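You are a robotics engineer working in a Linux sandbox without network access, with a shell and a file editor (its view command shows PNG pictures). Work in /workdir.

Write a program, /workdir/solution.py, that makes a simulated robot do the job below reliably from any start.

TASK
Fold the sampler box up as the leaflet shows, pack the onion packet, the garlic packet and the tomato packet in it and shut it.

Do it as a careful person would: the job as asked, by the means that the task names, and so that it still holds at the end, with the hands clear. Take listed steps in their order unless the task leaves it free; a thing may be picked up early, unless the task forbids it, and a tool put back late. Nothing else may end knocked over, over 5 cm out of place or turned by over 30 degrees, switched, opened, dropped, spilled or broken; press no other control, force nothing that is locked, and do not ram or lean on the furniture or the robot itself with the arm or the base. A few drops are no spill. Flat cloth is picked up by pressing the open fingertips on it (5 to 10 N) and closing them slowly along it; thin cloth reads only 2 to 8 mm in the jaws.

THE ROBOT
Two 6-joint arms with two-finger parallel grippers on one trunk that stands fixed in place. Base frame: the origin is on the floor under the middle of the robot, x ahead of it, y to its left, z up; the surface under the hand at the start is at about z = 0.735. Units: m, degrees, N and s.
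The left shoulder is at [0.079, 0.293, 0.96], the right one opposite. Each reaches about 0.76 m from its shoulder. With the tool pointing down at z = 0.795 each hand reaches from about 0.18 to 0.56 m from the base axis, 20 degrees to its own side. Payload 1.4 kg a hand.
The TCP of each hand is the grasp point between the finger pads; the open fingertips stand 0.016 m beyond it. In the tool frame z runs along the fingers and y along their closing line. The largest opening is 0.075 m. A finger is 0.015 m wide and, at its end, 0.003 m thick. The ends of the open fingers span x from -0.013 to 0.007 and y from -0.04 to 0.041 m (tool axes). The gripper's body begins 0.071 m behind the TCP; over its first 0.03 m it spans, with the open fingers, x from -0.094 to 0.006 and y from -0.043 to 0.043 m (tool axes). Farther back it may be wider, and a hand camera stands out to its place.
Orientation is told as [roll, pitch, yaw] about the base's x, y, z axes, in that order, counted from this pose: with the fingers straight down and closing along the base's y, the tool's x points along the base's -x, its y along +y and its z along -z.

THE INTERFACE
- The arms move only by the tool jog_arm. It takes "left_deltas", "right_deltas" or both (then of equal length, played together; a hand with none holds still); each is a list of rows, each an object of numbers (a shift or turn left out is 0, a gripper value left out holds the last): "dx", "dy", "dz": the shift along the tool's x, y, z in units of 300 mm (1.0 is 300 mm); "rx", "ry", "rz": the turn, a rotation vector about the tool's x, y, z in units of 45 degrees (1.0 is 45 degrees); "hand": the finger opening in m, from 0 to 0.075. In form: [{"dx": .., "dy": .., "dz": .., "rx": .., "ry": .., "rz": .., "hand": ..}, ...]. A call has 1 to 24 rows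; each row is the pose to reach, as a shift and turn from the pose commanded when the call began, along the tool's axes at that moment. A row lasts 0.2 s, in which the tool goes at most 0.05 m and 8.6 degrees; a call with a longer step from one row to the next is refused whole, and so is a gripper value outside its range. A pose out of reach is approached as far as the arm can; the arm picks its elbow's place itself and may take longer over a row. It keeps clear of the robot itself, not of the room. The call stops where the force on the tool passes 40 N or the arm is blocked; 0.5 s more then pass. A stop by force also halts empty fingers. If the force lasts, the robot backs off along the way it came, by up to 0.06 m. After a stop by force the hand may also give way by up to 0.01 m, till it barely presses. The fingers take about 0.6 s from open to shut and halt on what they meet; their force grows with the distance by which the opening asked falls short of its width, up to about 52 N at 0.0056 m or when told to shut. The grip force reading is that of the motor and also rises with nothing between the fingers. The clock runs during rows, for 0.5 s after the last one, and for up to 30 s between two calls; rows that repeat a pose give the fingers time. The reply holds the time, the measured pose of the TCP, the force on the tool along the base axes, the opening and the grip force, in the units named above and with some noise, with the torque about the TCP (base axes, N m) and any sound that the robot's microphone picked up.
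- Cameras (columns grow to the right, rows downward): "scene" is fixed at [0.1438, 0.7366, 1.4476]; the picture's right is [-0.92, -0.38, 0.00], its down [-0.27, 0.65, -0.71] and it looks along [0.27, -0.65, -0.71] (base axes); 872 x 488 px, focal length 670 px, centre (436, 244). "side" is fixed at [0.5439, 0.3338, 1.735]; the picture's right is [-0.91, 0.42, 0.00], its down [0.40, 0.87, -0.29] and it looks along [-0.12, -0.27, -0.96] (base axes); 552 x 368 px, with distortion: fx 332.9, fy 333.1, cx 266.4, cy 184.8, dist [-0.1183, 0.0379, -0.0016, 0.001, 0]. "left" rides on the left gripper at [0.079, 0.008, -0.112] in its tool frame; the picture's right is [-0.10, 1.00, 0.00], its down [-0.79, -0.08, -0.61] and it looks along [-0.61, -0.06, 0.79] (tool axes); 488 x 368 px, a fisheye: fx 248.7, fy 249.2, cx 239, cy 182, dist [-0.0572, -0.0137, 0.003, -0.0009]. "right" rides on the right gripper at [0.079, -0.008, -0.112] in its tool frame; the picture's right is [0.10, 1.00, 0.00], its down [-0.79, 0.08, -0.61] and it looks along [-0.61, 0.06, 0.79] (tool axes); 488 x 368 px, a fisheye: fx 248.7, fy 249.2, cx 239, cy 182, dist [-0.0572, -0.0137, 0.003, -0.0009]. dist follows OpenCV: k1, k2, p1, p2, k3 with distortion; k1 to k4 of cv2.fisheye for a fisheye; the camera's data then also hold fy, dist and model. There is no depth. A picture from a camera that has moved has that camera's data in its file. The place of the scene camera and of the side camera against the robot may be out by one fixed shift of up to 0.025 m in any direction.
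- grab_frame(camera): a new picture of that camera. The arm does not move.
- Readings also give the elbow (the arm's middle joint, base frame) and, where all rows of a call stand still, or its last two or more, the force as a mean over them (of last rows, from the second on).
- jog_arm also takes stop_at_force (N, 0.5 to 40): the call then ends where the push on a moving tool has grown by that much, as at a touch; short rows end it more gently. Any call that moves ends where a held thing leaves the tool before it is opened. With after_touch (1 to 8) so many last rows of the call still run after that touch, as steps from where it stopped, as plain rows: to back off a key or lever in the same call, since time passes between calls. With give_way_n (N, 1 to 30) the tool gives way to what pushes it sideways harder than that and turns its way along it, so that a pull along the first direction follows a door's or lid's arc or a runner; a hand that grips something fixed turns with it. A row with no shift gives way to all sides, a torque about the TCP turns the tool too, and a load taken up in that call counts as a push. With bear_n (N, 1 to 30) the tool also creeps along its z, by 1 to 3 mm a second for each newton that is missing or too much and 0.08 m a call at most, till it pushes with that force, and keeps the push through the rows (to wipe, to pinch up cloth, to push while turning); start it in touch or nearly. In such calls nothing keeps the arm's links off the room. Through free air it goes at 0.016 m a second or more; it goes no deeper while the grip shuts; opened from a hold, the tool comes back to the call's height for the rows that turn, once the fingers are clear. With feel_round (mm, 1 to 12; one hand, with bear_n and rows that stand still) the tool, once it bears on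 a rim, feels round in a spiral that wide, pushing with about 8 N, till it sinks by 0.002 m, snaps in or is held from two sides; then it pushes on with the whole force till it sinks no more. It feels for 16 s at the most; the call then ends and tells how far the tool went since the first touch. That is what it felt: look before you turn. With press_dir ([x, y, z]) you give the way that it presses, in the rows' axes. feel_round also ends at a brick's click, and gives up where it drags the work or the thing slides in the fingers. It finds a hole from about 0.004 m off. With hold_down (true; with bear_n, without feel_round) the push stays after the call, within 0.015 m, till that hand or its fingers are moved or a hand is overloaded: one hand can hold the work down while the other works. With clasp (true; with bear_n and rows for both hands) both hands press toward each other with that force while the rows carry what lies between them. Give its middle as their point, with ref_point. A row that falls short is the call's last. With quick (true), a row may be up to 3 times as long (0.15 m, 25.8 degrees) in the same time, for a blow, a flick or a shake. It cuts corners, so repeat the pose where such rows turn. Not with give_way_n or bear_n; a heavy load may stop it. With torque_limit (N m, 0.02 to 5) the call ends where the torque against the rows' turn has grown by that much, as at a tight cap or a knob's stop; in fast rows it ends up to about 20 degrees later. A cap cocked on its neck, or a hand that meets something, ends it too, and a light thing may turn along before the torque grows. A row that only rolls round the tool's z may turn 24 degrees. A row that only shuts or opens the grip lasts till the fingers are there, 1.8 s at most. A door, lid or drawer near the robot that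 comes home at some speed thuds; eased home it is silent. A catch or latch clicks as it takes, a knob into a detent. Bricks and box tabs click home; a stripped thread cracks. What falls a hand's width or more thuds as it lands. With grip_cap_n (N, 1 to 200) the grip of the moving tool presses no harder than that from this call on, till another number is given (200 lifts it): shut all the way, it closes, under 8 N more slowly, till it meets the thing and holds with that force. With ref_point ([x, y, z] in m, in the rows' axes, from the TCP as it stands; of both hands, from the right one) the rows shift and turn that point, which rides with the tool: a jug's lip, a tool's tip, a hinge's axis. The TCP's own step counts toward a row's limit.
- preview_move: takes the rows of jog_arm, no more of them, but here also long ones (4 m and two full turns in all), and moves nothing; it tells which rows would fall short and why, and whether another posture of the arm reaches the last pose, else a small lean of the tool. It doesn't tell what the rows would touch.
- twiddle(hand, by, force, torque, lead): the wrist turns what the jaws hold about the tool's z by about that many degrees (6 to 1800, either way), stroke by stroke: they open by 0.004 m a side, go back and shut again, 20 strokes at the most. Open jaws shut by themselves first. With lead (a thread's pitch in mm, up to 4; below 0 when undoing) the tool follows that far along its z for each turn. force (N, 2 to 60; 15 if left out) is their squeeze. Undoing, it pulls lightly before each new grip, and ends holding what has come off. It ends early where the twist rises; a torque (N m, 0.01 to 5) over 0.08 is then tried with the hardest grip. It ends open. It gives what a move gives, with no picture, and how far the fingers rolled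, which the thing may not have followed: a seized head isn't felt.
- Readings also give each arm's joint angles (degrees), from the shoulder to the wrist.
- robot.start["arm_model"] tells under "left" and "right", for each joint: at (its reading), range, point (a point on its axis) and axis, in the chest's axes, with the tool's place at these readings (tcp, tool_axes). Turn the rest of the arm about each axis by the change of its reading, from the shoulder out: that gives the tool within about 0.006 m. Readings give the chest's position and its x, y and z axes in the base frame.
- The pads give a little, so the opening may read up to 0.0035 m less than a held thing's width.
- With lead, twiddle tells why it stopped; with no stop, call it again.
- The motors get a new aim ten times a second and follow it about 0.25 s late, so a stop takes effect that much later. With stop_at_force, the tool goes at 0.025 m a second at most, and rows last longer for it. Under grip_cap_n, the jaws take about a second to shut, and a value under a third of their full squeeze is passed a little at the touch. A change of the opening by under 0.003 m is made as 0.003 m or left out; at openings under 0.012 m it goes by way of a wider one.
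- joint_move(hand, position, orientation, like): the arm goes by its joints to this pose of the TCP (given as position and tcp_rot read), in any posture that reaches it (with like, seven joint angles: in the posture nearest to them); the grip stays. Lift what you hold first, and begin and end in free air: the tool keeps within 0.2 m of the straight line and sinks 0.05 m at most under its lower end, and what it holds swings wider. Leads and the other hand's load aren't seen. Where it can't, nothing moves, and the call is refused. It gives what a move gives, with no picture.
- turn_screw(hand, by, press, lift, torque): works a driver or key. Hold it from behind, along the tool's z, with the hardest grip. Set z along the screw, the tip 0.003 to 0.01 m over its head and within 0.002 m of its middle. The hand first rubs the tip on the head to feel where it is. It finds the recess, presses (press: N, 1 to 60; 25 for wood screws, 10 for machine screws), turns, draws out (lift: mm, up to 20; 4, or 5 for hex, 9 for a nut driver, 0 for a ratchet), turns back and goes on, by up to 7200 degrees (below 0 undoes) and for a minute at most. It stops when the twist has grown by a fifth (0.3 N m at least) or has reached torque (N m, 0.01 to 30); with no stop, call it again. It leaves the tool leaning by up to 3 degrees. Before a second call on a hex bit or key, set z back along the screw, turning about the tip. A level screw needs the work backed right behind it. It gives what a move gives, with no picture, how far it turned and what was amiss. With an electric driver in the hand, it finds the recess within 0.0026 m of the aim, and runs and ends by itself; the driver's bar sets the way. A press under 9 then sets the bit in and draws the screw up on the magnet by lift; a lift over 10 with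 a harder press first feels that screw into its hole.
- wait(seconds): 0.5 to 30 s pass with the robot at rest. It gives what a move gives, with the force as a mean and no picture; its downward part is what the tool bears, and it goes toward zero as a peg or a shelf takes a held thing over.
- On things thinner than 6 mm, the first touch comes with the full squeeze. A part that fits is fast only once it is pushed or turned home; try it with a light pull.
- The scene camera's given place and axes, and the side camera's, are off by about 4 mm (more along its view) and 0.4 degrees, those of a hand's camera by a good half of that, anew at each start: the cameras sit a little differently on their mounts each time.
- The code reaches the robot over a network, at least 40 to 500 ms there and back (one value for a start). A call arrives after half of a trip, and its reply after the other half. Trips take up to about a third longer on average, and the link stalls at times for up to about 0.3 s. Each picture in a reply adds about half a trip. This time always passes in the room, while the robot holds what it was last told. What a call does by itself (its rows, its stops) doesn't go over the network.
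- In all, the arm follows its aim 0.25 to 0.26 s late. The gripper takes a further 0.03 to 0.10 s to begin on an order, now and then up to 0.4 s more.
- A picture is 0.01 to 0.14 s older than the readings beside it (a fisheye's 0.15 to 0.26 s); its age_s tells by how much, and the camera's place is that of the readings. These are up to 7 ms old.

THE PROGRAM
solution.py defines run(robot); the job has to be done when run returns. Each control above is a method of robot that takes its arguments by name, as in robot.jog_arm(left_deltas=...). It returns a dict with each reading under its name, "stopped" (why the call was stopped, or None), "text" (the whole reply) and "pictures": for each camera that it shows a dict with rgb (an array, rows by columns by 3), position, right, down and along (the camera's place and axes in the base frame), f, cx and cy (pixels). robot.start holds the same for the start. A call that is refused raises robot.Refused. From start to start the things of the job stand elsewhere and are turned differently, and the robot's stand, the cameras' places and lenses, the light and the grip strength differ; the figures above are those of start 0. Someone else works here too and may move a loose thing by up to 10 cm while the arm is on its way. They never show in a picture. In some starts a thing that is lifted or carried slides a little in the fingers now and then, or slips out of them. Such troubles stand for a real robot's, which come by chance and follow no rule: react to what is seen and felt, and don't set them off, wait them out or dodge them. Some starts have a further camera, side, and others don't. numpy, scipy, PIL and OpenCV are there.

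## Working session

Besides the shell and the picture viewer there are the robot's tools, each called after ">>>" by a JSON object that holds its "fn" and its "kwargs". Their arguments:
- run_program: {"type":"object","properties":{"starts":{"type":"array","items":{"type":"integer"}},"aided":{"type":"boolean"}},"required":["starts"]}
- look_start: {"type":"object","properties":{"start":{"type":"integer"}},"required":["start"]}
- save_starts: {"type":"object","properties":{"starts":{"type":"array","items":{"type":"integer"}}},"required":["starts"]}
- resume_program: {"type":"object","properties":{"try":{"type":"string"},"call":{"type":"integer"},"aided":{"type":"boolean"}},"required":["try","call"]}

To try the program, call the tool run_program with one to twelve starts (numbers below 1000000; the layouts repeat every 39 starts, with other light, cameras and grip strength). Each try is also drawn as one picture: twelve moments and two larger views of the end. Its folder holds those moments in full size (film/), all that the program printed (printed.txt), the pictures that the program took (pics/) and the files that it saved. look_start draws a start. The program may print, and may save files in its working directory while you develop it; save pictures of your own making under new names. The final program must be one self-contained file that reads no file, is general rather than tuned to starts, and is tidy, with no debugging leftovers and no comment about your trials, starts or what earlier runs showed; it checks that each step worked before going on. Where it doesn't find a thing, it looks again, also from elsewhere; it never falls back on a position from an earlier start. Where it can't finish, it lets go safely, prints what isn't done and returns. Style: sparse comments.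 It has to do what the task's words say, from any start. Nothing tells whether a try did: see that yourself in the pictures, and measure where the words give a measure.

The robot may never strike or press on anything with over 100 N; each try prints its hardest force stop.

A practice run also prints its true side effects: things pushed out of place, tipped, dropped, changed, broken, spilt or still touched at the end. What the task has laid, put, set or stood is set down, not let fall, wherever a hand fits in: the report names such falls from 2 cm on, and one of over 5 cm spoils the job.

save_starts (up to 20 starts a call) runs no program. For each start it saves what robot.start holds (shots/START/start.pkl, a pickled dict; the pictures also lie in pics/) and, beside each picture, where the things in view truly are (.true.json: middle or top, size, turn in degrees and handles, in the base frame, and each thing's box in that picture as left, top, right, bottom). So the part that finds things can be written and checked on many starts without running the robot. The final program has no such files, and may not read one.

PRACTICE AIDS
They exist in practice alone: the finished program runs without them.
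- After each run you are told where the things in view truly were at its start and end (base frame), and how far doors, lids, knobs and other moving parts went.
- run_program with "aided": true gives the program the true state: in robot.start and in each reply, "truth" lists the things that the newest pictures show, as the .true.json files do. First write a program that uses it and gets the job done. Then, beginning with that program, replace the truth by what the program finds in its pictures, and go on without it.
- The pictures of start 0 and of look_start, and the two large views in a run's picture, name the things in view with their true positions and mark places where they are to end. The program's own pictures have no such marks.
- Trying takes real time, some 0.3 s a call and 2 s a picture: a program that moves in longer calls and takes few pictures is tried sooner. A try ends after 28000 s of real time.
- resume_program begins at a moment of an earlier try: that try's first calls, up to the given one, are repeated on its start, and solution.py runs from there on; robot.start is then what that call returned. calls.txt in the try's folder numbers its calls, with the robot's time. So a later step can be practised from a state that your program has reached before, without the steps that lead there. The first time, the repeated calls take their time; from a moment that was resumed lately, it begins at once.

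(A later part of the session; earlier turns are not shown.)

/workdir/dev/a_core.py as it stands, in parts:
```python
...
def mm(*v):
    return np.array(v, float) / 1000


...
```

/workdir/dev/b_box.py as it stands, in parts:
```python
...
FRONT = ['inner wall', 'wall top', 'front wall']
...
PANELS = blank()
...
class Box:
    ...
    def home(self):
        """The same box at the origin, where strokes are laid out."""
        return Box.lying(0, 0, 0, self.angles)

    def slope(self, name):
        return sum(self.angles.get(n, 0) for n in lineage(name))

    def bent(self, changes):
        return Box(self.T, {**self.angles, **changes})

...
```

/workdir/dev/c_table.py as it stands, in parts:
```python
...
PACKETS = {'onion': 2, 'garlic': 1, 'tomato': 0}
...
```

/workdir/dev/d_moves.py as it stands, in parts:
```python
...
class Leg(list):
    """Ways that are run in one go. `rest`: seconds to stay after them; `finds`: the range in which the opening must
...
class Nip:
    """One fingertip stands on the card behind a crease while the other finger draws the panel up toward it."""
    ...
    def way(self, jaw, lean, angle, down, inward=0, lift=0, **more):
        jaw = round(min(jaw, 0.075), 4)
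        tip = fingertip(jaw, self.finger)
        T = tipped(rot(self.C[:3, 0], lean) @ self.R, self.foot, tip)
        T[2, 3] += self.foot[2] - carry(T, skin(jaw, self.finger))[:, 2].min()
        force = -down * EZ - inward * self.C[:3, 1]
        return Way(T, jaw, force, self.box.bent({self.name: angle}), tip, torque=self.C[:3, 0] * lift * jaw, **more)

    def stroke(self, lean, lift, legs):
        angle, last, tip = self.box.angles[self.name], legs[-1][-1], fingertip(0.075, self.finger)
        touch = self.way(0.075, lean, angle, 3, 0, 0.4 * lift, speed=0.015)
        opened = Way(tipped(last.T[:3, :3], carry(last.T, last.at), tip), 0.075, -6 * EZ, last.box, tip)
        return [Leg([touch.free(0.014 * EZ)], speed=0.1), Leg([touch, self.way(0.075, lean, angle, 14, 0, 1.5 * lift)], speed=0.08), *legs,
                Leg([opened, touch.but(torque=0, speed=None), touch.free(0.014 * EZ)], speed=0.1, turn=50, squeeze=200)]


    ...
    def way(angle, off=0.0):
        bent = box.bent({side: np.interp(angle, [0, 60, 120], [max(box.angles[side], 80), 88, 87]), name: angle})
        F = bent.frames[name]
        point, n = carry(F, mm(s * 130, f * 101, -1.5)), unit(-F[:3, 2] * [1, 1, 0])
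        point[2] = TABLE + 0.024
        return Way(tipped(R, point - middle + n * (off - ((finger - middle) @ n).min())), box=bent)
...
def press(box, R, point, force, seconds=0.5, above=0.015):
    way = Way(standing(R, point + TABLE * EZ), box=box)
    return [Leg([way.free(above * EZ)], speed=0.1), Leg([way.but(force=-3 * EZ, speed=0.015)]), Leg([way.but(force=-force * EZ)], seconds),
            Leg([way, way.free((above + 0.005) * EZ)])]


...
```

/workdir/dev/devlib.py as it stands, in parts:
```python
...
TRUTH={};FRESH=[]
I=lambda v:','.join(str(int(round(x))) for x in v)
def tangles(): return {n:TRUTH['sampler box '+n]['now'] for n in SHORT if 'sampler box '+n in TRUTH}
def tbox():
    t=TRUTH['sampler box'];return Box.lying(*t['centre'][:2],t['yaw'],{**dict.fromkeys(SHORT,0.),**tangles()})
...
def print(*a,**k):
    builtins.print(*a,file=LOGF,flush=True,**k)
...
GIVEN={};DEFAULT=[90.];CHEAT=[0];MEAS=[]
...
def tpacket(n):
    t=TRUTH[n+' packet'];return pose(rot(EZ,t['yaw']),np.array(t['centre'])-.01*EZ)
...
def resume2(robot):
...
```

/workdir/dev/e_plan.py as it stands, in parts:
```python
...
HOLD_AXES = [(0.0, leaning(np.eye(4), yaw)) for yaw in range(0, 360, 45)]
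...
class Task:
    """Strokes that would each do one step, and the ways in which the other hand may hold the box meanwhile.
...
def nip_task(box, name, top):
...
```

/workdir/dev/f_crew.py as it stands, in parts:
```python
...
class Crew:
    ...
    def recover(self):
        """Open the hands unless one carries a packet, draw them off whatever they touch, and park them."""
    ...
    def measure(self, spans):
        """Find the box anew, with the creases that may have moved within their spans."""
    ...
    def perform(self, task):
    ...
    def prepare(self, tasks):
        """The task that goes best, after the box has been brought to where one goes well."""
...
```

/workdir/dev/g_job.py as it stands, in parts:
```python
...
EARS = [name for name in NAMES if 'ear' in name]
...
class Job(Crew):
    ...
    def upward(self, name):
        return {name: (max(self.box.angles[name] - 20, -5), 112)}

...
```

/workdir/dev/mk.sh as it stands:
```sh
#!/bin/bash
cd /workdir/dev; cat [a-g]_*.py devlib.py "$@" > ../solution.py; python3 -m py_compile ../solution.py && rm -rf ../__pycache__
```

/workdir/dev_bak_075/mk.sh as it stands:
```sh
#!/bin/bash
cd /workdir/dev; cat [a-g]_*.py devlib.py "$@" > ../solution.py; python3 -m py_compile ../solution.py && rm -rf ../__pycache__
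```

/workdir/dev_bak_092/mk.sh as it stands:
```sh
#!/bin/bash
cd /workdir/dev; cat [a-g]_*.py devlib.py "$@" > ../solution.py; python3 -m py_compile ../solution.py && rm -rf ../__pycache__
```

```bash
cd /workdir/runs/121_start400031; ls; cut -c1-220 log.txt | head -150
```

```text
calls.txt
film
film.png
log.pkl
log.txt
pics
printed.txt
solution.py
111_start400031
  =  | off:  | 345,257,180 err 7,6,1 tilt 0 cpu 0.8
  = T16/16 | off:  | 345,257,180 err 7,7,1 tilt 0 cpu 1.7
0.0
  seen tomato 47,524,5 true 48,516,5 89 0
> left side left z 7,0,-100 x 0,-100,0 hold None err 5,6,0 t 734.5 cpu 0.3
  =  | off:  | 338,299,179 err 6,7,1 tilt 0 cpu 0.7
  slid True 345,305,-180 -> 344,306,180
> inner wall left z -21,4,-98 x 98,1,-21 hold None err 5,12,1 t 760.7 cpu 0.3
   jaw 74.5/75.0 g0 e 3,-1,0 F -2,2,19 x 0 lag 32 F-3 T4 I-2
   jaw 42.4/48.9 g0 e 0,6,-7 F -1,-3,18 x 0 lag 53 T12
   jaw 75.0/75.0 g0 e -2,-2,2 F 1,1,-3 x 0 lag 9 T12
  = T11/12 | off:  | 339,300,178 err 4,11,1 tilt 0 cpu 1.6
> inner wall left z 0,4,-100 x 100,0,0 hold None err 4,11,1 t 784.9 cpu 0.3
   jaw 74.7/75.0 g0 e 1,-2,-4 F -2,1,16 x 0 lag 24 
   jaw 46.0/52.5 g12 e -4,2,-8 F 3,-7,17 x 0 lag 51 T41 I15
   jaw 75.0/75.0 g0 e -2,0,2 F -1,2,-3 x 0 lag 9 LF59 T16
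  = T16/16 | off:  | 339,283,178 err 4,11,1 tilt 0 cpu 1.7
> inner wall left z 0,4,-100 x 100,0,0 hold None err 3,10,1 t 809.4 cpu 0.3
   jaw 74.7/75.0 g0 e 2,-1,-2 F 0,1,16 x 0 lag 22 F-4 T5 I-2
   jaw 44.5/49.2 g0 e -2,3,-7 F 3,-7,16 x 0 lag 45 T12
   jaw 74.7/75.0 g0 e -1,-1,0 F 0,1,-3 x 0 lag 10 T12
  = T12/12 | off:  | 341,279,178 err 4,10,0 tilt 0 cpu 1.6
> inner wall left z -41,4,-91 x 91,2,-41 hold None err 9,12,0 t 835.8 cpu 0.6
   jaw 74.5/75.0 g0 e 7,0,-4 F 1,2,19 x 0 lag 48 
   jaw 46.9/52.0 g2 e 8,3,-8 F -2,-5,15 x 0 lag 66 T46 I12
   jaw 75.0/75.0 g0 e -3,-1,4 F 0,1,-3 x 0 lag 9 T20
  = T21/20 | off:  | 339,265,177 err 7,11,1 tilt 0 cpu 1.6
> left side left z 7,0,-100 x 0,-100,0 hold None err 7,6,1 t 864.8 cpu 0.3
  =  | off:  | 341,293,179 err 7,7,0 tilt 0 cpu 0.8
  slid True 345,305,180 -> 348,300,179
> inner wall left z -21,4,-98 x 98,1,-21 hold None err 5,12,0 t 890.9 cpu 0.3
   jaw 74.7/75.0 g0 e 3,-1,-1 F 2,3,18 x 0 lag 32 F-4 T5 I-2
   jaw 39.0/43.6 g0 e 0,5,-7 F 3,-3,18 x 0 lag 49 T13
   jaw 15.6/43.6 g0 e 0,14,-14 F 2,-2,16 x 0 lag 40 T13
   jaw 75.0/75.0 g0 e -3,-1,0 F 0,2,-4 x 0 lag 11 T15
  = T16/15 | off:  | 344,291,178 err 4,11,1 tilt 0 cpu 1.6
> inner wall left z 0,4,-100 x 100,0,0 hold None err 3,11,1 t 921.4 cpu 0.3
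   jaw 74.9/75.0 g0 e 1,0,-4 F 0,1,14 x 0 lag 23 
   jaw 45.2/49.2 g7 e -4,3,-7 F 2,-6,15 x 0 lag 50 T45 I16
   jaw 75.0/75.0 g0 e -2,-2,1 F 0,0,-3 x 0 lag 10 T19
  = T19/19 | off:  | 343,272,178 err 4,11,1 tilt 0 cpu 1.6
> inner wall left z 0,4,-100 x 100,0,0 hold None err 4,10,0 t 945.8 cpu 0.3
   jaw 74.9/75.0 g0 e -1,-2,-4 F 1,0,14 x 0 lag 20 T14
   jaw 45.2/45.9 g11 e -4,1,-6 F 2,-7,17 x 0 lag 49 T46 I15
   jaw 45.0/45.9 g10 e -4,2,-6 F 1,-6,16 x 0 lag 49 T46 I15
   jaw 75.0/75.0 g0 e -2,-1,0 F 0,2,-3 x 0 lag 10 T21
  = T22/21 | off:  | 343,253,177 err 5,11,1 tilt 0 cpu 1.6
> left side left z 7,0,-100 x 0,-100,0 hold None err 6,8,1 t 999.1 cpu 0.3
  =  | off:  | 379,292,-163 err 6,9,0 tilt 0 cpu 0.8
  slid True 380,305,198 -> 385,301,-163
> inner wall left z 0,4,-100 x 100,0,0 hold None err 4,12,0 t 1025.2 cpu 0.3
   jaw 74.7/75.0 g0 e 1,-2,-1 F -1,2,17 x 0 lag 24 F-4 T5 I-2
   jaw 36.7/41.5 g0 e 3,2,-8 F 3,-7,15 x 0 lag 53 T13
   jaw 17.1/41.5 g0 e 2,9,-14 F 2,-5,12 x 0 lag 44 T13
   jaw 75.0/75.0 g0 e -3,-1,0 F 1,1,-4 x 0 lag 9 T13
  = T14/13 | off:  | 383,290,-164 err 4,11,0 tilt 0 cpu 1.6
> inner wall left z 0,4,-100 x 100,0,0 hold None err 4,12,0 t 1055.2 cpu 0.3
   jaw 74.7/75.0 g0 e 2,-2,-1 F 0,3,17 x 0 lag 25 F-3 T4
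   jaw 45.0/50.9 g0 e 3,3,-8 F 3,-7,15 x 0 lag 50 
   jaw 74.9/75.0 g0 e -4,-3,1 F 0,1,-3 x 0 lag 8 
  = T13/12 | off:  | 385,290,-165 err 4,11,1 tilt 0 cpu 1.6
> inner wall left z -21,4,-98 x 98,1,-21 hold None err 2,12,1 t 1082.2 cpu 0.6
   jaw 74.5/75.0 g0 e 4,-3,-1 F -1,3,17 x 0 lag 32 RF63 F-3 T3
   jaw 47.1/51.7 g0 e 5,5,-8 F 2,-5,17 x 0 lag 42 RF62
   jaw 75.0/75.0 g0 e -5,-1,3 F 0,1,-4 x 0 lag 7 RF62
  = T13/12 | off:  | 387,289,-165 err 4,11,1 tilt 0 cpu 1.7
Traceback (most recent call last):
  File "solution.py", line 2276, in run
    try: main(robot)
         ~~~~^^^^^^^
  File "solution.py", line 2371, in main
    crew.bend({'inner wall': 55}, lambda name: nip_task(crew.box, name, 138), lambda name: crew.upward("wall top"), 10);chain(crew,3,4)
    ~~~~~~~~~^^^^^^^^^^^^^^^^^^^^^^^^^^^^^^^^^^^^^^^^^^^^^^^^^^^^^^^^^^^^^^^^^^^^^^^^^^^^^^^^^^^^^^^^^^^^^^^^^^^^^^^^^^
  File "solution.py", line 2061, in bend
    raise Trouble('the %s will not stay folded' % min(lack()))
<run_path>.Trouble: the inner wall will not stay folded
```

View /workdir/runs/121_start400031/film.png

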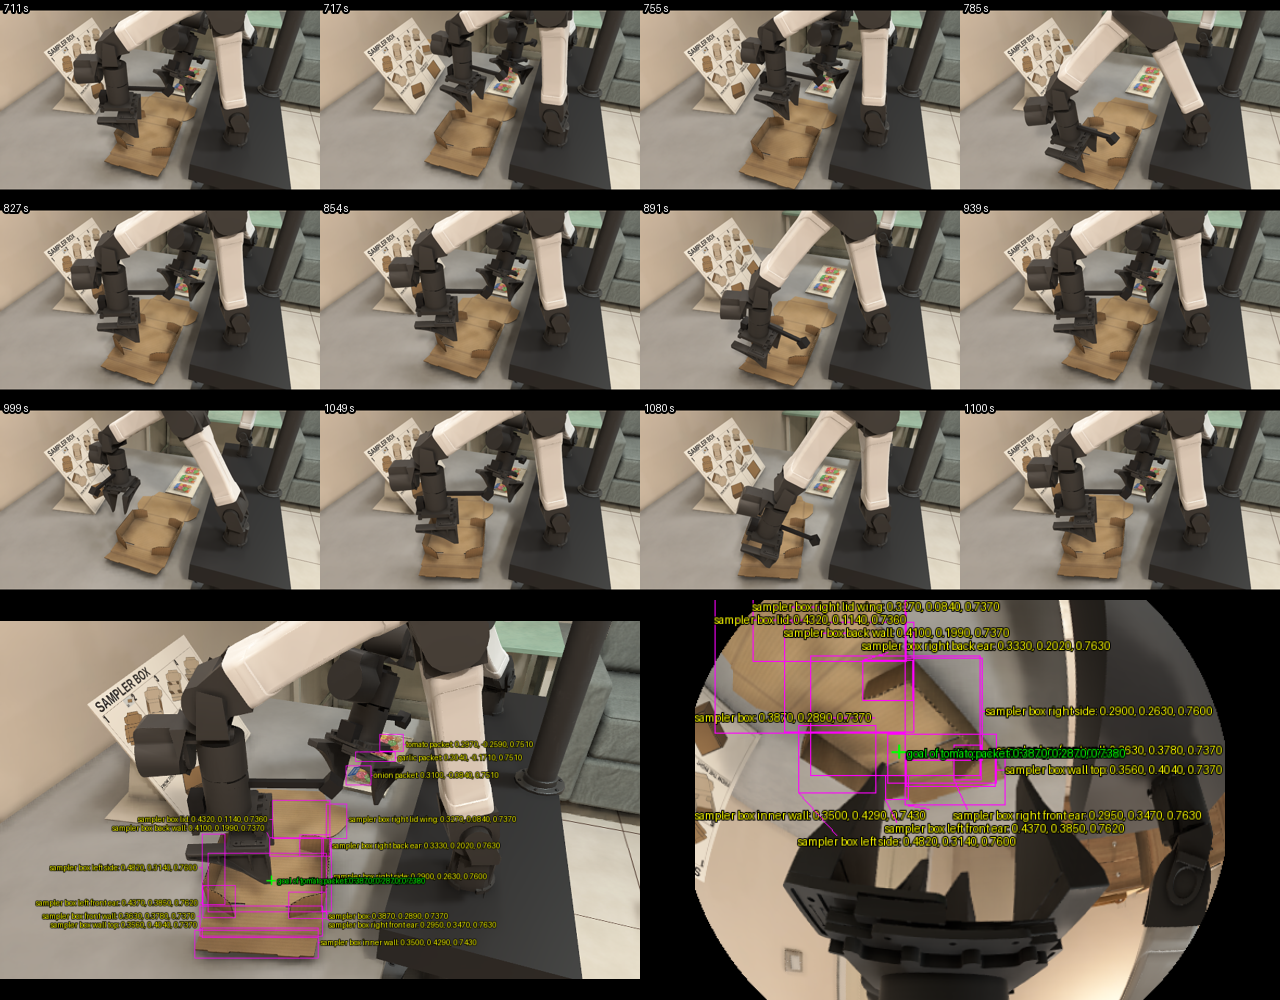

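```bash
cd /workdir/runs; for d in $(ls -d */ | tr -d / | awk -F_ '$1>=60'); do f=$d/log.txt; [ -f $f ] || continue; s=$(awk '/^> inner wall/{w=1; h=$4; next} /^> /{w=0} w&&/^  = T/{printf "%s%s ", substr(h,1,1), $2; w=0}' $f); [ -n "$s" ] && echo "$d: $s"; done | cut -c1-200 | tail -70
```

```text
064_start0: lT3/4 lT5/5 lT15/17 lT21/24 lT37/31 lT63/62 
064_start14: lT1/3 lT4/5 lT5/7 lT14/16 lT23/23 lT34/29 lT66/65 
064_start2: rT4/5 lT14/14 lT20/20 lT29/28 lT68/64 
064_start26: lT3/5 lT6/7 lT14/16 lT23/25 lT66/62 
064_start28: lT3/4 lT6/7 lT17/18 lT27/28 lT70/65 
064_start4: lT5/6 lT17/17 lT25/26 lT67/64 
074_start14: lT3/5 lT6/7 lT20/19 lT32/26 lT74/65 
074_start2: rT3/4 rT5/6 lT13/13 lT21/21 lT31/29 lT69/64 
074_start26: lT3/4 lT7/7 lT18/17 lT25/25 lT68/64 
074_start28: lT4/5 lT8/8 lT17/17 lT25/24 lT81/76 
074_start4: lT5/5 lT16/16 lT20/21 lT32/27 lT71/63 
075_start18: lT4/6 lT8/8 lT19/18 lT33/30 lT73/68 
075_start19: lT4/5 lT7/6 lT20/18 lT38/34 lT77/70 
075_start22: lT4/4 lT8/5 lT21/8 lT66/10 
075_start27: lT2/4 lT3/5 lT5/7 lT11/14 lT16/18 lT18/20 lT19/21 lT22/22 lT33/26 lT69/59 
075_start28: lT5/5 lT16/16 lT24/24 lT79/71 
075_start37: lT6/6 lT18/18 lT29/29 lT71/69 
075_start39: lT3/5 lT6/8 lT16/17 lT20/20 lT44/42 lT68/65 
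075_start7: lT5/4 lT18/7 lT46/9 lT71/9 
075_start9: lT2/3 lT3/4 lT3/5 lT4/6 lT5/7 lT11/14 lT16/19 lT19/22 lT22/25 lT37/32 
088_start10: lT1/3 lT3/4 lT3/5 lT6/6 lT17/17 lT23/24 lT65/64 
088_start21: lT5/6 lT20/20 lT34/33 lT74/71 
088_start22: lT5/6 lT16/17 lT27/27 lT69/67 
088_start23: lT4/4 lT6/6 lT15/15 lT21/21 lT63/58 
088_start27: lT3/4 lT4/5 lT5/6 lT5/6 lT8/10 lT14/16 lT15/18 lT19/20 lT23/24 lT34/27 lT66/57 
088_start28: lT4/5 lT7/7 lT16/16 lT23/22 lT68/35 
088_start3: rT2/4 lT3/6 lT6/7 lT8/9 lT10/12 lT17/16 lT21/18 lT31/20 lT70/54 
088_start37: lT8/6 lT21/18 lT36/32 lT74/71 
088_start39: lT4/5 lT6/8 lT6/6 lT5/6 lT5/6 lT12/14 lT16/18 lT19/20 lT24/24 lT56/48 lT76/68 
088_start7: lT5/4 lT18/15 lT27/23 lT71/64 
088_start9: lT3/4 lT4/6 lT7/8 lT13/16 lT17/20 lT21/23 lT33/27 lT68/62 
092_start41: lT5/5 lT17/16 lT28/27 lT73/70 
092_start44: lT3/4 lT5/6 lT15/14 lT20/20 lT28/27 lT69/66 
092_start52: rT3/5 rT4/6 rT6/8 rT12/14 rT15/17 rT20/22 rT21/24 rT65/64 
092_start55: lT4/5 lT7/7 lT17/16 lT25/23 lT36/30 lT67/60 
092_start57: lT5/4 lT18/6 lT42/8 lT72/8 
092_start58: lT4/5 lT7/7 lT18/17 lT24/23 lT31/29 lT69/64 
092_start61: lT6/3 lT22/5 lT74/6 
092_start62: lT4/4 lT7/6 lT16/15 lT22/22 lT32/26 lT69/62 
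092_start63: lT4/4 lT5/6 lT17/17 lT27/26 lT68/63 
092_start66: lT3/4 lT5/6 lT14/15 lT17/19 lT19/21 lT43/40 lT67/64 
092_start76: lT6/6 lT18/18 lT27/27 lT72/70 
092_start78: lT7/5 lT20/10 lT71/12 
094_start120: rT3/4 rT4/6 lT5/7 lT13/15 lT19/22 lT25/27 lT67/67 
094_start173: lT1/3 lT2/3 lT2/3 lT2/4 lT4/6 lT5/8 lT11/14 lT17/20 lT22/26 lT57/54 
094_start176: rT2/4 rT3/6 rT6/7 lT17/20 lT27/29 lT68/69 
094_start177: lT4/4 lT7/5 lT22/8 lT74/10 
094_start181: lT3/4 lT5/5 lT17/16 lT25/25 lT67/64 
094_start182: lT5/4 lT17/13 lT27/19 lT69/46 
094_start184: lT5/6 lT16/16 lT25/25 lT74/69 
094_start185: lT2/3 lT4/4 lT5/5 lT16/16 lT21/22 lT31/30 lT70/67 
094_start186: lT1/3 lT2/4 lT4/5 lT4/5 lT6/6 lT14/14 lT18/20 lT20/22 lT33/28 lT68/62 
094_start187: lT3/4 lT5/5 lT18/17 lT27/25 lT67/62 
094_start188: rT4/5 rT6/6 rT12/11 rT22/21 rT33/27 rT70/62 
094_start189: lT3/3 lT3/4 lT3/4 lT7/7 lT14/15 lT20/21 lT33/25 lT70/58 
119_start400031: lT18/19 lT32/26 lT66/60 
120_start400031: lT12/12 lT16/16 lT12/12 lT18/17 lT12/12 lT16/15 
121_start400031: lT11/12 lT16/16 lT12/12 lT21/20 lT16/15 lT19/19 lT22/21 lT14/13 lT13/12 lT13/12 
```

```bash
cd /workdir/dev; cat devlib.py | cut -c1-260
```

```text
import pickle,builtins,time,zlib
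SHORT={'left side':'LS','right side':'RS','left back ear':'LB','right back ear':'RB','left front ear':'LF','right front ear':'RF','front wall':'F','wall top':'T','inner wall':'I','back wall':'B','lid':'L','left lid wing':'LW','right lid wing':'RW','lid flap':'
TRUTH={};FRESH=[]
I=lambda v:','.join(str(int(round(x))) for x in v)
def tangles(): return {n:TRUTH['sampler box '+n]['now'] for n in SHORT if 'sampler box '+n in TRUTH}
def tbox():
    t=TRUTH['sampler box'];return Box.lying(*t['centre'][:2],t['yaw'],{**dict.fromkeys(SHORT,0.),**tangles()})
def astr(a): return ' '.join(f'{SHORT[k]}{round(v)}'+'?'*('sampler box '+k not in FRESH) for k,v in a.items() if abs(v)>=1)
def show(rig,tag,hands=HANDS):
    b=TRUTH.get('sampler box')
    print(tag,astr(tangles()),'|',b and I(list(np.array(b['centre'])*1000)+[b['yaw'],b['tilt']]),*['%s e%s'%(h[0].upper(),I((rig.arms[h].tool-rig.arms[h].goal)[:3,3]*1000)) for h in hands])
LOG=[];CAMS=[];CREW=[]
_init=Crew.__init__
def init(self,robot):
    _init(self,robot);CREW[:]=[self]
Crew.__init__=init
_take=Rig.take
def take(self,reply):
    r=_take(self,reply)
    TRUTH.update({t['name']:t for t in reply.get('truth',[])});FRESH[:]=[t['name'] for t in reply.get('truth',[])]
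    LOG.append(dict(r={k:v for k,v in reply.items() if k not in('pictures',)},arms={h:dict(q=a.q,qc=a.q_cmd,qg=a.q_goal,way=a.way,w=a.wrench,tool=a.tool,goal=a.goal,jaw=a.jaw) for h,a in self.arms.items()},box=CREW and CREW[0].box and (CREW[0].box.place.tolist
    return r
Rig.take=take
_picture=Rig.picture
def picture(self,camera):
    c=_picture(self,camera)
    CAMS.append(dict(name=camera,T=c.T.copy(),links=c.links,mount=getattr(c,'mount',None),truth=dict(TRUTH),t=self.reply['t']))
    return c
Rig.picture=picture
LOGF=open('log.txt','w')
def print(*a,**k):
    builtins.print(*a,file=LOGF,flush=True,**k)
def run(robot):
    import traceback
    np.set_printoptions(precision=1,suppress=True,linewidth=200)
    TRUTH.update({t['name']:t for t in robot.start.get('truth',[])})
    try: main(robot)
    except Exception: print(traceback.format_exc()[-900:])
    finally: pickle.dump((dict(robot.start,pictures=None),LOG,CAMS,MEAS),open('log.pkl','wb'))
def resume(robot,live=False):
    crew=Job(robot);d=STATES[min(STATES,key=lambda t:abs(t-robot.start['t']))]
    if TRUTH: TRUTH.update({**d['truth'],**TRUTH})
    crew.rig.reply=robot.start;crew.before=tangles()
    for h,arm in crew.arms.items(): arm.offset,arm.seat=np.array(d[h][0]),np.array(d[h][1])
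    crew.rig.places={k:np.array(v) for k,v in d['places'].items()};crew.box=Box.lying(*d['place'],d['angles']);crew.packets={k:np.array(v) for k,v in d['packets'].items()};crew.rig.clicks=d['clicks'];crew.packed=d.get('packed',{})
    tall=np.arange(260)[:,None]>=np.array(d['tall'])[None];crew.table=Table(d['edge'],np.unpackbits(np.frombuffer(zlib.decompress(d['low']),np.uint8)).reshape(260,400)>0,tall)
    for h,arm in crew.arms.items():
        a=d['arms'][h];arm.q_cmd,arm.q_goal,arm.way,arm.wrench=(np.array(a[k]) for k in ('qc','qg','way','w'));arm.cmd=arm.fk(arm.q_cmd);arm.synced=True;arm.jaw=a['jaw'] or (arm.opening>.02)*arm.opening
    mark(crew,'r')
    return crew
def mark(crew,tag):
    d={h:(a.offset.tolist(),a.seat.tolist()) for h,a in crew.arms.items()};d.update(places={k:v.tolist() for k,v in crew.rig.places.items()},place=crew.box.place.tolist(),angles={k:float(v) for k,v in crew.box.angles.items()})
    t=crew.table;d.update(packets={k:v.tolist() for k,v in crew.packets.items()},clicks=crew.rig.clicks,packed={k:float(v) for k,v in crew.packed.items()},edge=float(t.edge),tall=(260-t.tall.sum(0)).tolist(),low=zlib.compress(np.packbits(t.taken&~t.tall).tobyt
    open('state_%s.py'%tag,'w').write('STATE=%r\n'%d);print('mark',tag,'t',crew.rig.reply['t'])
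_approach=Crew.approach
def approach(crew,task):
    t0=time.process_time();hand,legs,paths=r=_approach(crew,task);Rb=crew.box.T[:3,:3];T=paths[1][hand][0].T;hold=paths[0].get(other(hand),[None])[0];crew.before=tangles()
    print('>',task.name,hand,'z',I(T[:3,2]@Rb*100),'x',I(T[:3,0]@Rb*100),'hold',hold and I(carry(inv(crew.box.T)@hold.T,TIP)*1000),'err',I(shift_to(tbox().place,crew.box.place)*[1e3,1e3,1]) if TRUTH else '','t',crew.rig.reply['t'],'cpu %.1f'%(time.process_time
    return r
Crew.approach=approach
_run=Crew.run;VERBOSE=[0]
def run_leg(crew,hand,leg,path,persist):
    n=len(LOG)
    try: _run(crew,hand,leg,path,persist)
    finally:
        if VERBOSE[0]>1: [crew.rig.picture(c) for c in (other(hand),'scene')]
        arm,w,Rb=crew.arms[hand],path[hand][-1],crew.box.T[:3,:3];now=tangles()
        snd=[l for e in LOG[n:] for l in e['r']['text'].splitlines() if 'heard' in l]
        snd+=['LEFT' for e in LOG[n:] if persist and 'left the tool' in str(e['r']['stopped'])]
        if VERBOSE[0] or snd: print('   jaw %.1f/%.1f g%.0f'%(arm.opening*1e3,w.jaw*1e3,crew.rig.reply[hand+'_grip_force']),'e',I((carry(arm.tool,w.at)-carry(w.T,w.at))@Rb*1e3),'F',I(arm.force@Rb),'x',I(crew.extra.values()),'lag',round(gap(arm.seen,arm.cmd)[0]
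Crew.run=run_leg
_slide=Crew.slide
def slide_(crew,target):
    v=VERBOSE[0];VERBOSE[0]=0;r=_slide(crew,target);VERBOSE[0]=v
    if r: print('  slid',r,I(target[-1]*[1e3,1e3,1]),'->',I(crew.box.place*[1e3,1e3,1]))
    return r
Crew.slide=slide_

GIVEN={};DEFAULT=[90.];CHEAT=[0];MEAS=[]
_measure=Job.measure
def measure(crew,spans,*a,**k):
    n=len(CAMS);before=crew.box;t0=time.process_time();_measure(crew,spans,*a,**k);b=crew.box
    MEAS.append(dict(cams=list(range(n,len(CAMS))),place=before.place,angles=before.angles,spans=spans,got=b.angles,truth=dict(TRUTH),t=crew.rig.reply['t']))
    if not TRUTH: return print('  =',' '.join('%s%.0f'%(SHORT[k],b.angles[k]) for k in spans),I(b.place*[1e3,1e3,1]))
    t=tbox();bad={k:v for k,v in t.angles.items() if abs(v-b.angles[k])>6}
    print('  =',' '.join('%s%.0f/%.0f'%(SHORT[k],b.angles[k],t.angles[k]) for k in spans),'| off:',' '.join('%s%.0f/%.0f'%(SHORT[k],b.angles[k],v) for k,v in bad.items() if k not in spans),'|',I(t.place*[1e3,1e3,1]),'err',I(shift_to(t.place,b.place)*[1e3,1e3,1
    if CHEAT[0]: crew.box=b.bent(bad)
Job.measure=measure
_recover=Job.recover
def recover(crew):
    import sys,traceback;e=sys.exc_info()[1]
    if e is not None and not isinstance(e,Trouble): print('BUG',traceback.format_exc()[-700:])
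    print('!',str(e).replace('out of reach, approached as far as the arm can','').replace('; the commanded pose is now the measured one','')[:120],astr(tangles()),'t',crew.rig.reply['t']);_recover(crew)
Job.recover=recover
_read=read_box
def read_box(cams,box,spans):
    r=_read(cams,box,spans)
    if r[0]<.75: print('  share %.2f'%r[0],len(cams),I(r[1].place*[1e3,1e3,1]),TRUTH and I(tbox().place*[1e3,1e3,1]))
    return r
def tpacket(n):
    t=TRUTH[n+' packet'];return pose(rot(EZ,t['yaw']),np.array(t['centre'])-.01*EZ)
_seek=Job.seek
def seek(crew,n):
    r=_seek(crew,n)
    if TRUTH: print('  seen',n,I(carry(inv(crew.box.T),r[:3,3])*1e3),'true',I(carry(inv(tbox().T),tpacket(n)[:3,3])*1e3),round(wrap(TRUTH[n+' packet']['yaw']-tbox().place[2])),TRUTH[n+' packet']['tilt'])
    return r
Job.seek=seek
def chain(crew,first=0,last=99):
    for i,step in list(enumerate(crew.steps()))[first:last]:
        amiss=crew.carry_out(step)
        if amiss: raise amiss
        mark(crew,str(i))
    crew.recover();crew.rig.rest(10);crew.rig.picture('scene');TRUTH and show(crew.rig,'end',[])
def resume2(robot):
    p=np.array(robot.grab_frame(camera='scene')['pictures']['scene']['position']);d=min(STATES.values(),key=lambda d:np.abs(p-d['scene']).max());print(d['run'])
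    crew=Job(robot);crew.rig.reply=robot.start;crew.rig.cameras=list(d['places'])
    for h,arm in crew.arms.items(): arm.offset,arm.seat=np.array(d[h][0]),np.array(d[h][1])
    crew.rig.places={k:np.array(v) for k,v in d['places'].items()};crew.rig.clicks=1
    tall=np.arange(260)[:,None]>=np.array(d['tall'])[None];crew.table=Table(d['edge'],np.unpackbits(np.frombuffer(zlib.decompress(d['low']),np.uint8)).reshape(260,400)>0,tall)
    for h,arm in crew.arms.items(): crew.rig.jump(h,shifted(arm.tool,.01*EZ))
    for c in ('left','right',*crew.rig.cameras):
        TRUTH.update({t['name']:t for t in robot.grab_frame(camera=c).get('truth',[])})
    t=TRUTH.get('sampler box') or TRUTH['sampler box inside'];TRUTH.setdefault('sampler box',dict(t,centre=t.get('centre',t.get('top')),tilt=0))
    crew.box=Box.lying(*TRUTH['sampler box']['centre'][:2],t['yaw'],{**dict.fromkeys(SHORT,DEFAULT[0]),**GIVEN,**tangles()});crew.before=tangles()
    crew.measure({});return crew
```

```bash
cd /workdir/dev; sed -n 1,110p b_box.py | cut -c1-220
```

```text
# ---------------------------------------------------------------- the box

HALF = 0.0015
LID_DOWN, LID_SHUT = 155, 180
SIDES = {'left': -1, 'right': 1}
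FRONT = ['inner wall', 'wall top', 'front wall']
STANDING = FRONT + ['left front ear', 'right front ear', 'left side', 'right side']


class Panel:
    """A convex piece of the blank. Box axes: x to its right side, y to its lid, origin in the floor's middle."""

    def __init__(self, outline, parent=None, hinge=(0, 0), out=(0, 1)):
        V = np.array(outline, float) / 1000
        if np.sum(V[:, 0] * np.roll(V[:, 1], -1) - V[:, 1] * np.roll(V[:, 0], -1)) < 0:
            V = V[::-1]
        self.V = np.c_[V, np.zeros(len(V))]
        self.normals = np.cross(unit(np.roll(self.V, -1, 0) - self.V), EZ)
        self.bounds = (self.normals * self.V).sum(1)
        self.parent, self.hinge, self.out = parent, mm(*hinge, 0), np.array([*out, 0.0])
        self.axis = np.cross(self.out, EZ)
        self.depth = ((self.V - self.hinge) @ self.out).max()
        points, normals = [], []
        for a, b, n in zip(self.V, np.roll(self.V, -1, 0), self.normals):
            count = int(np.linalg.norm(b - a) / 0.005)
            points += [a + (b - a) * (k + 0.5) / count for k in range(count)]
            normals += [n] * count
        self.rim, self.rim_normals = np.array(points), np.array(normals)
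        grid = np.mgrid[-0.15:0.15:0.012, -0.18:0.29:0.012, 0:1].reshape(3, -1).T
        self.cloud = np.vstack([self.V, self.rim, grid[self.outside(grid) < -0.004]])

    def outside(self, P):
        return (P @ self.normals.T - self.bounds).max(-1)


def both(half):
    return half + [(-x, y) for x, y in half[::-1]]


def blank():
    panels = {
        'floor': Panel(both([(96.5, -69), (96.5, 69)])),
        'front wall': Panel(both([(96.5, -116), (96.5, -69)]), 'floor', (0, -69), (0, -1)),
        'wall top': Panel(both([(94, -123), (94, -116)]), 'front wall', (0, -116), (0, -1)),
        'inner wall': Panel(both([(91, -168), (93.5, -123)]), 'wall top', (0, -123), (0, -1)),
        'back wall': Panel(both([(96.5, 69), (96.5, 116)]), 'floor', (0, 69)),
        'lid': Panel(both([(92.3, 116), (92.3, 244)]), 'back wall', (0, 116)),
        'lid flap': Panel(both([(86.5, 244), (76, 282.5)]), 'lid', (0, 244)),
    }
    for side, s in SIDES.items():
        def add(name, outline, parent, hinge, out):
            panels[side + name] = Panel([(s * x, y) for x, y in outline], parent, (s * hinge[0], hinge[1]), (s * out[0], out[1]))
        add(' side', [(96.5, -65.7), (143.5, -65.7), (143.5, 65.7), (96.5, 65.7)], 'floor', (96.5, 0), (1, 0))
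        add(' front ear', [(99.5, -65.7), (141.5, -65.7), (141.5, -105), (131, -125), (99.5, -125)], side + ' side', (120, -65.7), (0, -1))
        add(' back ear', [(99.5, 65.7), (141.5, 65.7), (141.5, 99), (131, 119), (99.5, 119)], side + ' side', (120, 65.7), (0, 1))
        add(' lid wing', [(92.3, 237), (131, 221), (131, 165), (122, 147), (112, 135), (103, 127), (92.3, 122)], 'lid', (92.3, 190), (1, 0))
    return panels


PANELS = blank()
NAMES = list(PANELS)
RIM = np.vstack([p.rim for p in PANELS.values()])
RIM_NORMALS = np.vstack([p.rim_normals for p in PANELS.values()])
RIM_OWNER = np.concatenate([[i] * len(p.rim) for i, p in enumerate(PANELS.values())])
TABS = (np.abs(np.abs(RIM[:, 0]) - 0.0525) < 0.018) & (RIM[:, 1] < -0.1679)
RIM[TABS, 1] -= 0.003


def lineage(name):
    return [] if name is None else [name] + lineage(PANELS[name].parent)


MOVED_BY = {n: np.array([n in lineage(m) for m in NAMES]) for n in NAMES}


class Box:
    """Where the box lies and how far each crease is bent, in degrees."""

    def __init__(self, T, angles=None):
        self.T, self.angles = T, dict(angles or dict.fromkeys(NAMES[1:], 0.0))
        self.frames = {'floor': T}
        for name in NAMES[1:]:
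            p = PANELS[name]
            self.frames[name] = self.frames[p.parent] @ about(p.hinge, p.axis, self.angles[name])
        self.stack = np.array([self.frames[n] for n in NAMES])

    @staticmethod
    def lying(x, y, yaw, angles=None):
        return Box(pose(rot(EZ, yaw), (x, y, TABLE + HALF)), angles)

    @property
    def place(self):
        return np.array([*self.T[:2, 3], np.degrees(np.arctan2(self.T[1, 0], self.T[0, 0]))])

    @property
    def home(self):
        """The same box at the origin, where strokes are laid out."""
        return Box.lying(0, 0, 0, self.angles)

    def slope(self, name):
        return sum(self.angles.get(n, 0) for n in lineage(name))

    def bent(self, changes):
        return Box(self.T, {**self.angles, **changes})

    def crease(self, name):
        """Axes at a crease, fixed to the parent: x along it, y out over the unbent panel, z up from it."""
        p = PANELS[name]
```

```bash
cd /workdir/dev; grep -n "class Way" -A60 a_core.py | cut -c1-200; grep -n "def move" -A75 a_core.py | cut -c1-200
```

```text
116:class Way:
117-    """A point of a path: tool pose, opening, the force to exert at the tool's point `at`, the box as it will be.
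118-    `order` is the opening to ask for where the jaws are to squeeze; `aid` tells the other hand's part (see Holds)."""
119-
120-    def __init__(self, T, jaw=0.0, force=(0, 0, 0), box=None, at=TIP, speed=None, torque=0, order=None, aid=None):
121-        self.T, self.jaw, self.force, self.box, self.at, self.speed = T, jaw, np.array(force, float), box, at, speed
122-        self.torque, self.order, self.aid = np.zeros(3) + torque, order, aid
123-        self.wrench = np.r_[force, np.cross(T[:3, :3] @ at, force) + torque]
124-
125-    @property
126-    def grip(self):
127-        return self.jaw if self.order is None else self.order
128-
129-    def but(self, **changes):
130-        return Way(**{**{k: v for k, v in vars(self).items() if k != 'wrench'}, **changes})
131-
132-    def moved(self, G):
133-        return self.but(T=G @ self.T, force=G[:3, :3] @ self.force, torque=G[:3, :3] @ self.torque)
134-
135-    def free(self, shift=(0, 0, 0)):
136-        return Way(shifted(self.T, shift), self.jaw, box=self.box, order=self.order)
137-
138-    def back(self, distance):
139-        return self.free(distance * unit(EZ - self.T[:3, 2]))
140-
141-
142-class Arm:
143-    """Kinematics of one arm, its commanded pose and what is known of its errors."""
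144-
145-    def __init__(self, name, start):
146-        model, chest = start['arm_model'][name], np.array(start['chest position'])
147-        self.name = name
148-        self.at = np.radians(model['at'])[JOINTS]
149-        self.limits = np.radians(model['range'])[JOINTS]
150-        self.points = np.array(model['point'])[JOINTS] + chest
151-        self.axes = unit(np.array(model['axis'])[JOINTS])
152-        self.home = pose(Rot.from_matrix(np.array(model['tool_axes']).T).as_matrix(), np.array(model['tcp']) + chest)
153-        self.offset, self.seat = np.zeros(6), np.eye(4)
154-        self.lag = LAG.copy()
155-        self.read(start)
156-        self.let_go()
157-
158-    def read(self, reply):
159-        n = self.name
160-        self.seen = pose(Rot.from_euler('xyz', reply[n + '_tcp_rot'], degrees=True).as_matrix() @ DOWN, reply[n + '_position'])
161-        coarse = np.radians(reply[n + '_joint angles'])[JOINTS]
162-        self.q = (coarse + self.ik(self.seen, coarse)[0]) / 2
163-        self.opening = reply[n + '_opening']
164-        self.force = np.array(reply.get(n + '_mean force', reply[n + '_force']))
165-
166-    def fk(self, q, jacobian=False):
167-        R, t, A, P = np.broadcast_to(np.eye(3), q.shape[:-1] + (3, 3)), 0, [], []
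168-        for axis, point, turn in zip(self.axes, self.points, np.moveaxis(q - self.at, -1, 0)):
169-            A.append(R @ axis)
170-            P.append(R @ point + t)
171-            R = R @ turned(axis, turn)
172-            t = P[-1] - R @ point
173-        T = pose(R, t) @ self.home
174-        if not jacobian:
175-            return T
176-        A, D = np.stack(A, -1), T[..., :3, 3:] - np.stack(P, -1)
132:    def moved(self, G):
133-        return self.but(T=G @ self.T, force=G[:3, :3] @ self.force, torque=G[:3, :3] @ self.torque)
134-
135-    def free(self, shift=(0, 0, 0)):
136-        return Way(shifted(self.T, shift), self.jaw, box=self.box, order=self.order)
137-
138-    def back(self, distance):
139-        return self.free(distance * unit(EZ - self.T[:3, 2]))
140-
141-
142-class Arm:
143-    """Kinematics of one arm, its commanded pose and what is known of its errors."""
144-
145-    def __init__(self, name, start):
146-        model, chest = start['arm_model'][name], np.array(start['chest position'])
147-        self.name = name
148-        self.at = np.radians(model['at'])[JOINTS]
149-        self.limits = np.radians(model['range'])[JOINTS]
150-        self.points = np.array(model['point'])[JOINTS] + chest
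151-        self.axes = unit(np.array(model['axis'])[JOINTS])
152-        self.home = pose(Rot.from_matrix(np.array(model['tool_axes']).T).as_matrix(), np.array(model['tcp']) + chest)
153-        self.offset, self.seat = np.zeros(6), np.eye(4)
154-        self.lag = LAG.copy()
155-        self.read(start)
156-        self.let_go()
157-
158-    def read(self, reply):
159-        n = self.name
160-        self.seen = pose(Rot.from_euler('xyz', reply[n + '_tcp_rot'], degrees=True).as_matrix() @ DOWN, reply[n + '_position'])
161-        coarse = np.radians(reply[n + '_joint angles'])[JOINTS]
162-        self.q = (coarse + self.ik(self.seen, coarse)[0]) / 2
163-        self.opening = reply[n + '_opening']
164-        self.force = np.array(reply.get(n + '_mean force', reply[n + '_force']))
165-
166-    def fk(self, q, jacobian=False):
167-        R, t, A, P = np.broadcast_to(np.eye(3), q.shape[:-1] + (3, 3)), 0, [], []
168-        for axis, point, turn in zip(self.axes, self.points, np.moveaxis(q - self.at, -1, 0)):
169-            A.append(R @ axis)
170-            P.append(R @ point + t)
171-            R = R @ turned(axis, turn)
172-            t = P[-1] - R @ point
173-        T = pose(R, t) @ self.home
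174-        if not jacobian:
175-            return T
176-        A, D = np.stack(A, -1), T[..., :3, 3:] - np.stack(P, -1)
177-        return T, np.concatenate([np.cross(A, D, axis=-2), A], -2)
178-
179-    def ik(self, T, q):
180-        for _ in range(40):
181-            now, J = self.fk(q, True)
182-            e = np.r_[T[:3, 3] - now[:3, 3], logm(T[:3, :3] @ now[:3, :3].T)]
183-            if np.abs(e).max() < 2e-5:
184-                return q, True
185-            step = np.linalg.solve(J.T @ J + 1e-5 * np.eye(6), J.T @ e)
186-            q = q + step * min(1, 0.4 / np.abs(step).max())
187-        return q, False
188-
189-    def joints_for(self, T, q):
190-        q, ok = self.ik(T, q + self.offset)
191-        return q - self.offset, ok
192-
193-    def reaching(self, T, q):
194-        """Joint angles within their limits that put the tool at a pose or close by."""
195-        q, ok = self.joints_for(T, q)
196-        within = np.clip(q, self.limits[:, 0] + 0.02, self.limits[:, 1] - 0.02)
197-        if not ok or np.abs(within - q).max() > 0.12:
198-            raise Trouble('the %s arm cannot reach %s' % (self.name, np.round(T[:3, 3], 3)))
199-        return within
200-
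201-    @property
202-    def tool(self):
203-        return self.fk(self.q + self.offset)
204-
205-    @property
206-    def goal(self):
207-        return self.fk(self.q_goal + self.offset)
--
303:    def move(self, speed=0.12, turn=35, squeeze=None, closing=0.08, **paths):
304-        """Follow equally long lists of Ways, with one hand or both."""
305-        last = {h: Way(self.arms[h].goal, self.arms[h].jaw, self.arms[h].wrench[:3]) for h in paths}
306-        for h in paths:
307-            last[h].wrench = self.arms[h].wrench
308-        q, steps = {h: self.arms[h].q_goal for h in paths}, {h: [] for h in paths}
309-        for ways in zip(*paths.values()):
310-            ways, seconds = dict(zip(paths, ways)), 0.1
311-            for h, way in ways.items():
312-                d, a = gap(last[h].T, way.T)
313-                d += np.linalg.norm(way.force - last[h].force) / 500
314-                seconds = max(seconds, d / (way.speed or speed), a / turn, abs(way.grip - last[h].grip) / closing)
315-            n = int(seconds * 5 + 0.99)
316-            for h, way in ways.items():
317-                arm, old = self.arms[h], last[h]
318-                for s in np.arange(1, n + 1) / n:
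319-                    q[h] = arm.reaching(blend(old.T, way.T, s), q[h])
320-                    grip = old.grip + (way.grip - old.grip) * s
321-                    grip = grip if grip > 0.016 else way.grip  # small steps near shut get lost
322-                    steps[h].append((q[h], grip, old.wrench + (way.wrench - old.wrench) * s))
323-            last = ways
324-        self.follow(steps, **({'grip_cap_n': squeeze} if squeeze else {}))
325-
326-    def allowed(self, **paths):
327-        """Whether the robot would go through these Ways without falling short."""
328-        call = {}
329-        for h, ways in paths.items():
330-            arm, q, call[h + '_deltas'] = self.arms[h], self.arms[h].q_goal, []
331-            for way in ways[:24]:
332-                q, _ = arm.joints_for(way.T, q)
333-                call[h + '_deltas'].append(arm.row(arm.fk(q + arm.sag(q, 1.15 * way.wrench))))
334-        return 'would fall short' not in self.robot.preview_move(**call)['text']
335-
336-    def follow(self, steps, **options):
337-        """steps: for each hand a list of (joint angles, opening, wrench to exert)."""
338-        rows = {}
339-        for h in steps:
340-            arm, rows[h] = self.arms[h], []
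341-            for q, jaw, wrench in steps[h]:
342-                arm.way = np.clip(arm.way + (q - arm.q_goal) / np.radians(0.12), -1, 1)
343-                rows[h].append((q + arm.lead(arm.way) + arm.sag(q, wrench), jaw))
344-                arm.q_goal, arm.wrench = q, wrench
345-            rows[h].append(rows[h][-1])
346-        self.send(rows, **options)
347-
348-    def grip(self, hand, opening, **options):
349-        self.send({hand: [(self.arms[hand].q_cmd, opening)] * 2}, **options)
350-
351-    def rest(self, seconds):
352-        """Under a heavy load the robot may ease off without a word, which resets its commanded poses."""
353-        before = {h: np.linalg.norm(arm.force) for h, arm in self.arms.items()}
354-        self.take(self.robot.wait(seconds=seconds))
355-        if any(np.linalg.norm(arm.force) < before[h] - 12 for h, arm in self.arms.items()):
356-            self.break_off('the robot has eased off')
357-
358-    def picture(self, camera):
359-        cam = Camera(self.robot.grab_frame(camera=camera)['pictures'][camera], self.arms.get(camera))
360-        cam.T = self.places.get(camera, cam.T)
361-        cam.links = np.vstack([limb(arm, arm.tool, 0)[1][:7] for arm in self.arms.values() if arm is not cam.arm])
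362-        return cam
363-
364-
365-# ---------------------------------------------------------------- cameras
366-
367-class Camera:
368-    def __init__(self, shot, arm=None):
369-        self.rgb, self.arm = shot['rgb'], arm
370-        self.lens = {k: shot.get(k) for k in ('f', 'fy', 'cx', 'cy', 'dist', 'model')}
371-        R = Rot.from_matrix(np.column_stack([shot['right'], shot['down'], shot['along']])).as_matrix()
372-        self.T = pose(R, shot['position'])
373-        if arm is not None:
374-            self.mount = arm.seat @ inv(arm.seen) @ self.T
375-            self.q, self.T = arm.q, arm.tool @ self.mount
376-        self.filtered, self.links = None, []
377-
378-    def pivot(self):
```

```bash
cd /workdir/dev; cat > z1.py <<'E'

P0=dict(reach=.069,down=18,lift=1,inward=2.5,squeeze=11,lean=.66,first=-1.0,closing=.03,turn=20,under=.006)
P=dict(P0)
def fold_over(box, name, R, spot, top, lean=0.66):
    lean=P['lean']
    depth, rest, long = PANELS[name].depth, np.radians(box.angles[name]), name in ('lid flap', 'inner wall')
    first = np.interp(box.angles[name], [35, 80], [-0.04, 0.25])
    stand = min(0.05, (P['reach'] - depth * np.cos(rest - first)) / np.cos(first))
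    last = np.arcsin(min(lean, 0.62 * depth / stand))
    nip, grasp, ways = Nip(box, name, R, spot, stand), depth * np.sin(rest - first) - stand * np.sin(first), []
    for k,lean in enumerate(np.linspace(first, last, 5)):
        across = np.arcsin(min(0.9, (grasp + stand * np.sin(lean)) / depth))
        jaw = stand * np.cos(lean) + depth * np.cos(across)
        ways.append(nip.way(jaw, np.degrees(lean), np.degrees(lean + across), P['down'], P['inward'], P['lift'] if k else min(P['lift'],1), order=jaw - P['under']))
    legs = [Leg(ways, speed=0.05, turn=P['turn'], squeeze=P['squeeze'], closing=P['closing'])]
    return nip.stroke(np.degrees(first), P['first'] * (first < 0), legs)
def flatten(crew):
    box=crew.box.home.bent({'wall top':0,'inner wall':0})
    t=Task(FRONT,[(c,press(box,R,mm(0,-155,3),14,2,0.04)) for c,R in HOLD_AXES[:8]])
    v=VERBOSE[0];VERBOSE[0]=0;crew.perform(t);VERBOSE[0]=v
def trial(crew,**k):
    P.clear();P.update(P0,**k);crew.setbacks=[]
    a=tangles();crew.box=crew.box.bent({'wall top':a['wall top']+a['inner wall'],'inner wall':0})
    task=crew.prepare([nip_task(crew.box,'inner wall',138)])
    p0=tbox().place;s0=tbox().slope('inner wall')
    print('####',k,'from %.0f'%s0)
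    try: crew.perform(task)
    except Trouble: crew.recover()
    crew.measure(crew.upward('wall top'))
    print('#### -> %.0f'%tbox().slope('inner wall'),'creep',I((tbox().place-p0)*[1e3,1e3,1]))
    if tbox().slope('inner wall')>17: flatten(crew);crew.measure(crew.upward('wall top'))
def main(robot):
    GIVEN.update({**dict.fromkeys(EARS,68.),'left side':79.,'right side':80.});DEFAULT[0]=0.;crew=resume2(robot);VERBOSE[0]=1
    crew.rig.clicks=0
    crew.measure({'wall top':(-5,112)})
    crew.packets={n:tpacket(n) for n in PACKETS if n+' packet' in TRUTH}
    for k in TRIALS: trial(crew,**k)
TRIALS=[dict(reach=.065),dict(reach=.065,lift=4),dict(reach=.065,lift=7),dict(reach=.065,lift=4,down=24),dict(reach=.065,lift=4,squeeze=15,down=24),dict(reach=.065,lift=4,lean=.85),dict(reach=.065,lift=7,lean=.85,down=22),dict(reach=.065,lift=4,inward=-3),dict(reach=.065,lift=4,inward=7),dict(reach=.067,lift=4)]
E
./mk.sh z1.py st.py
```

```text
(no output)
```

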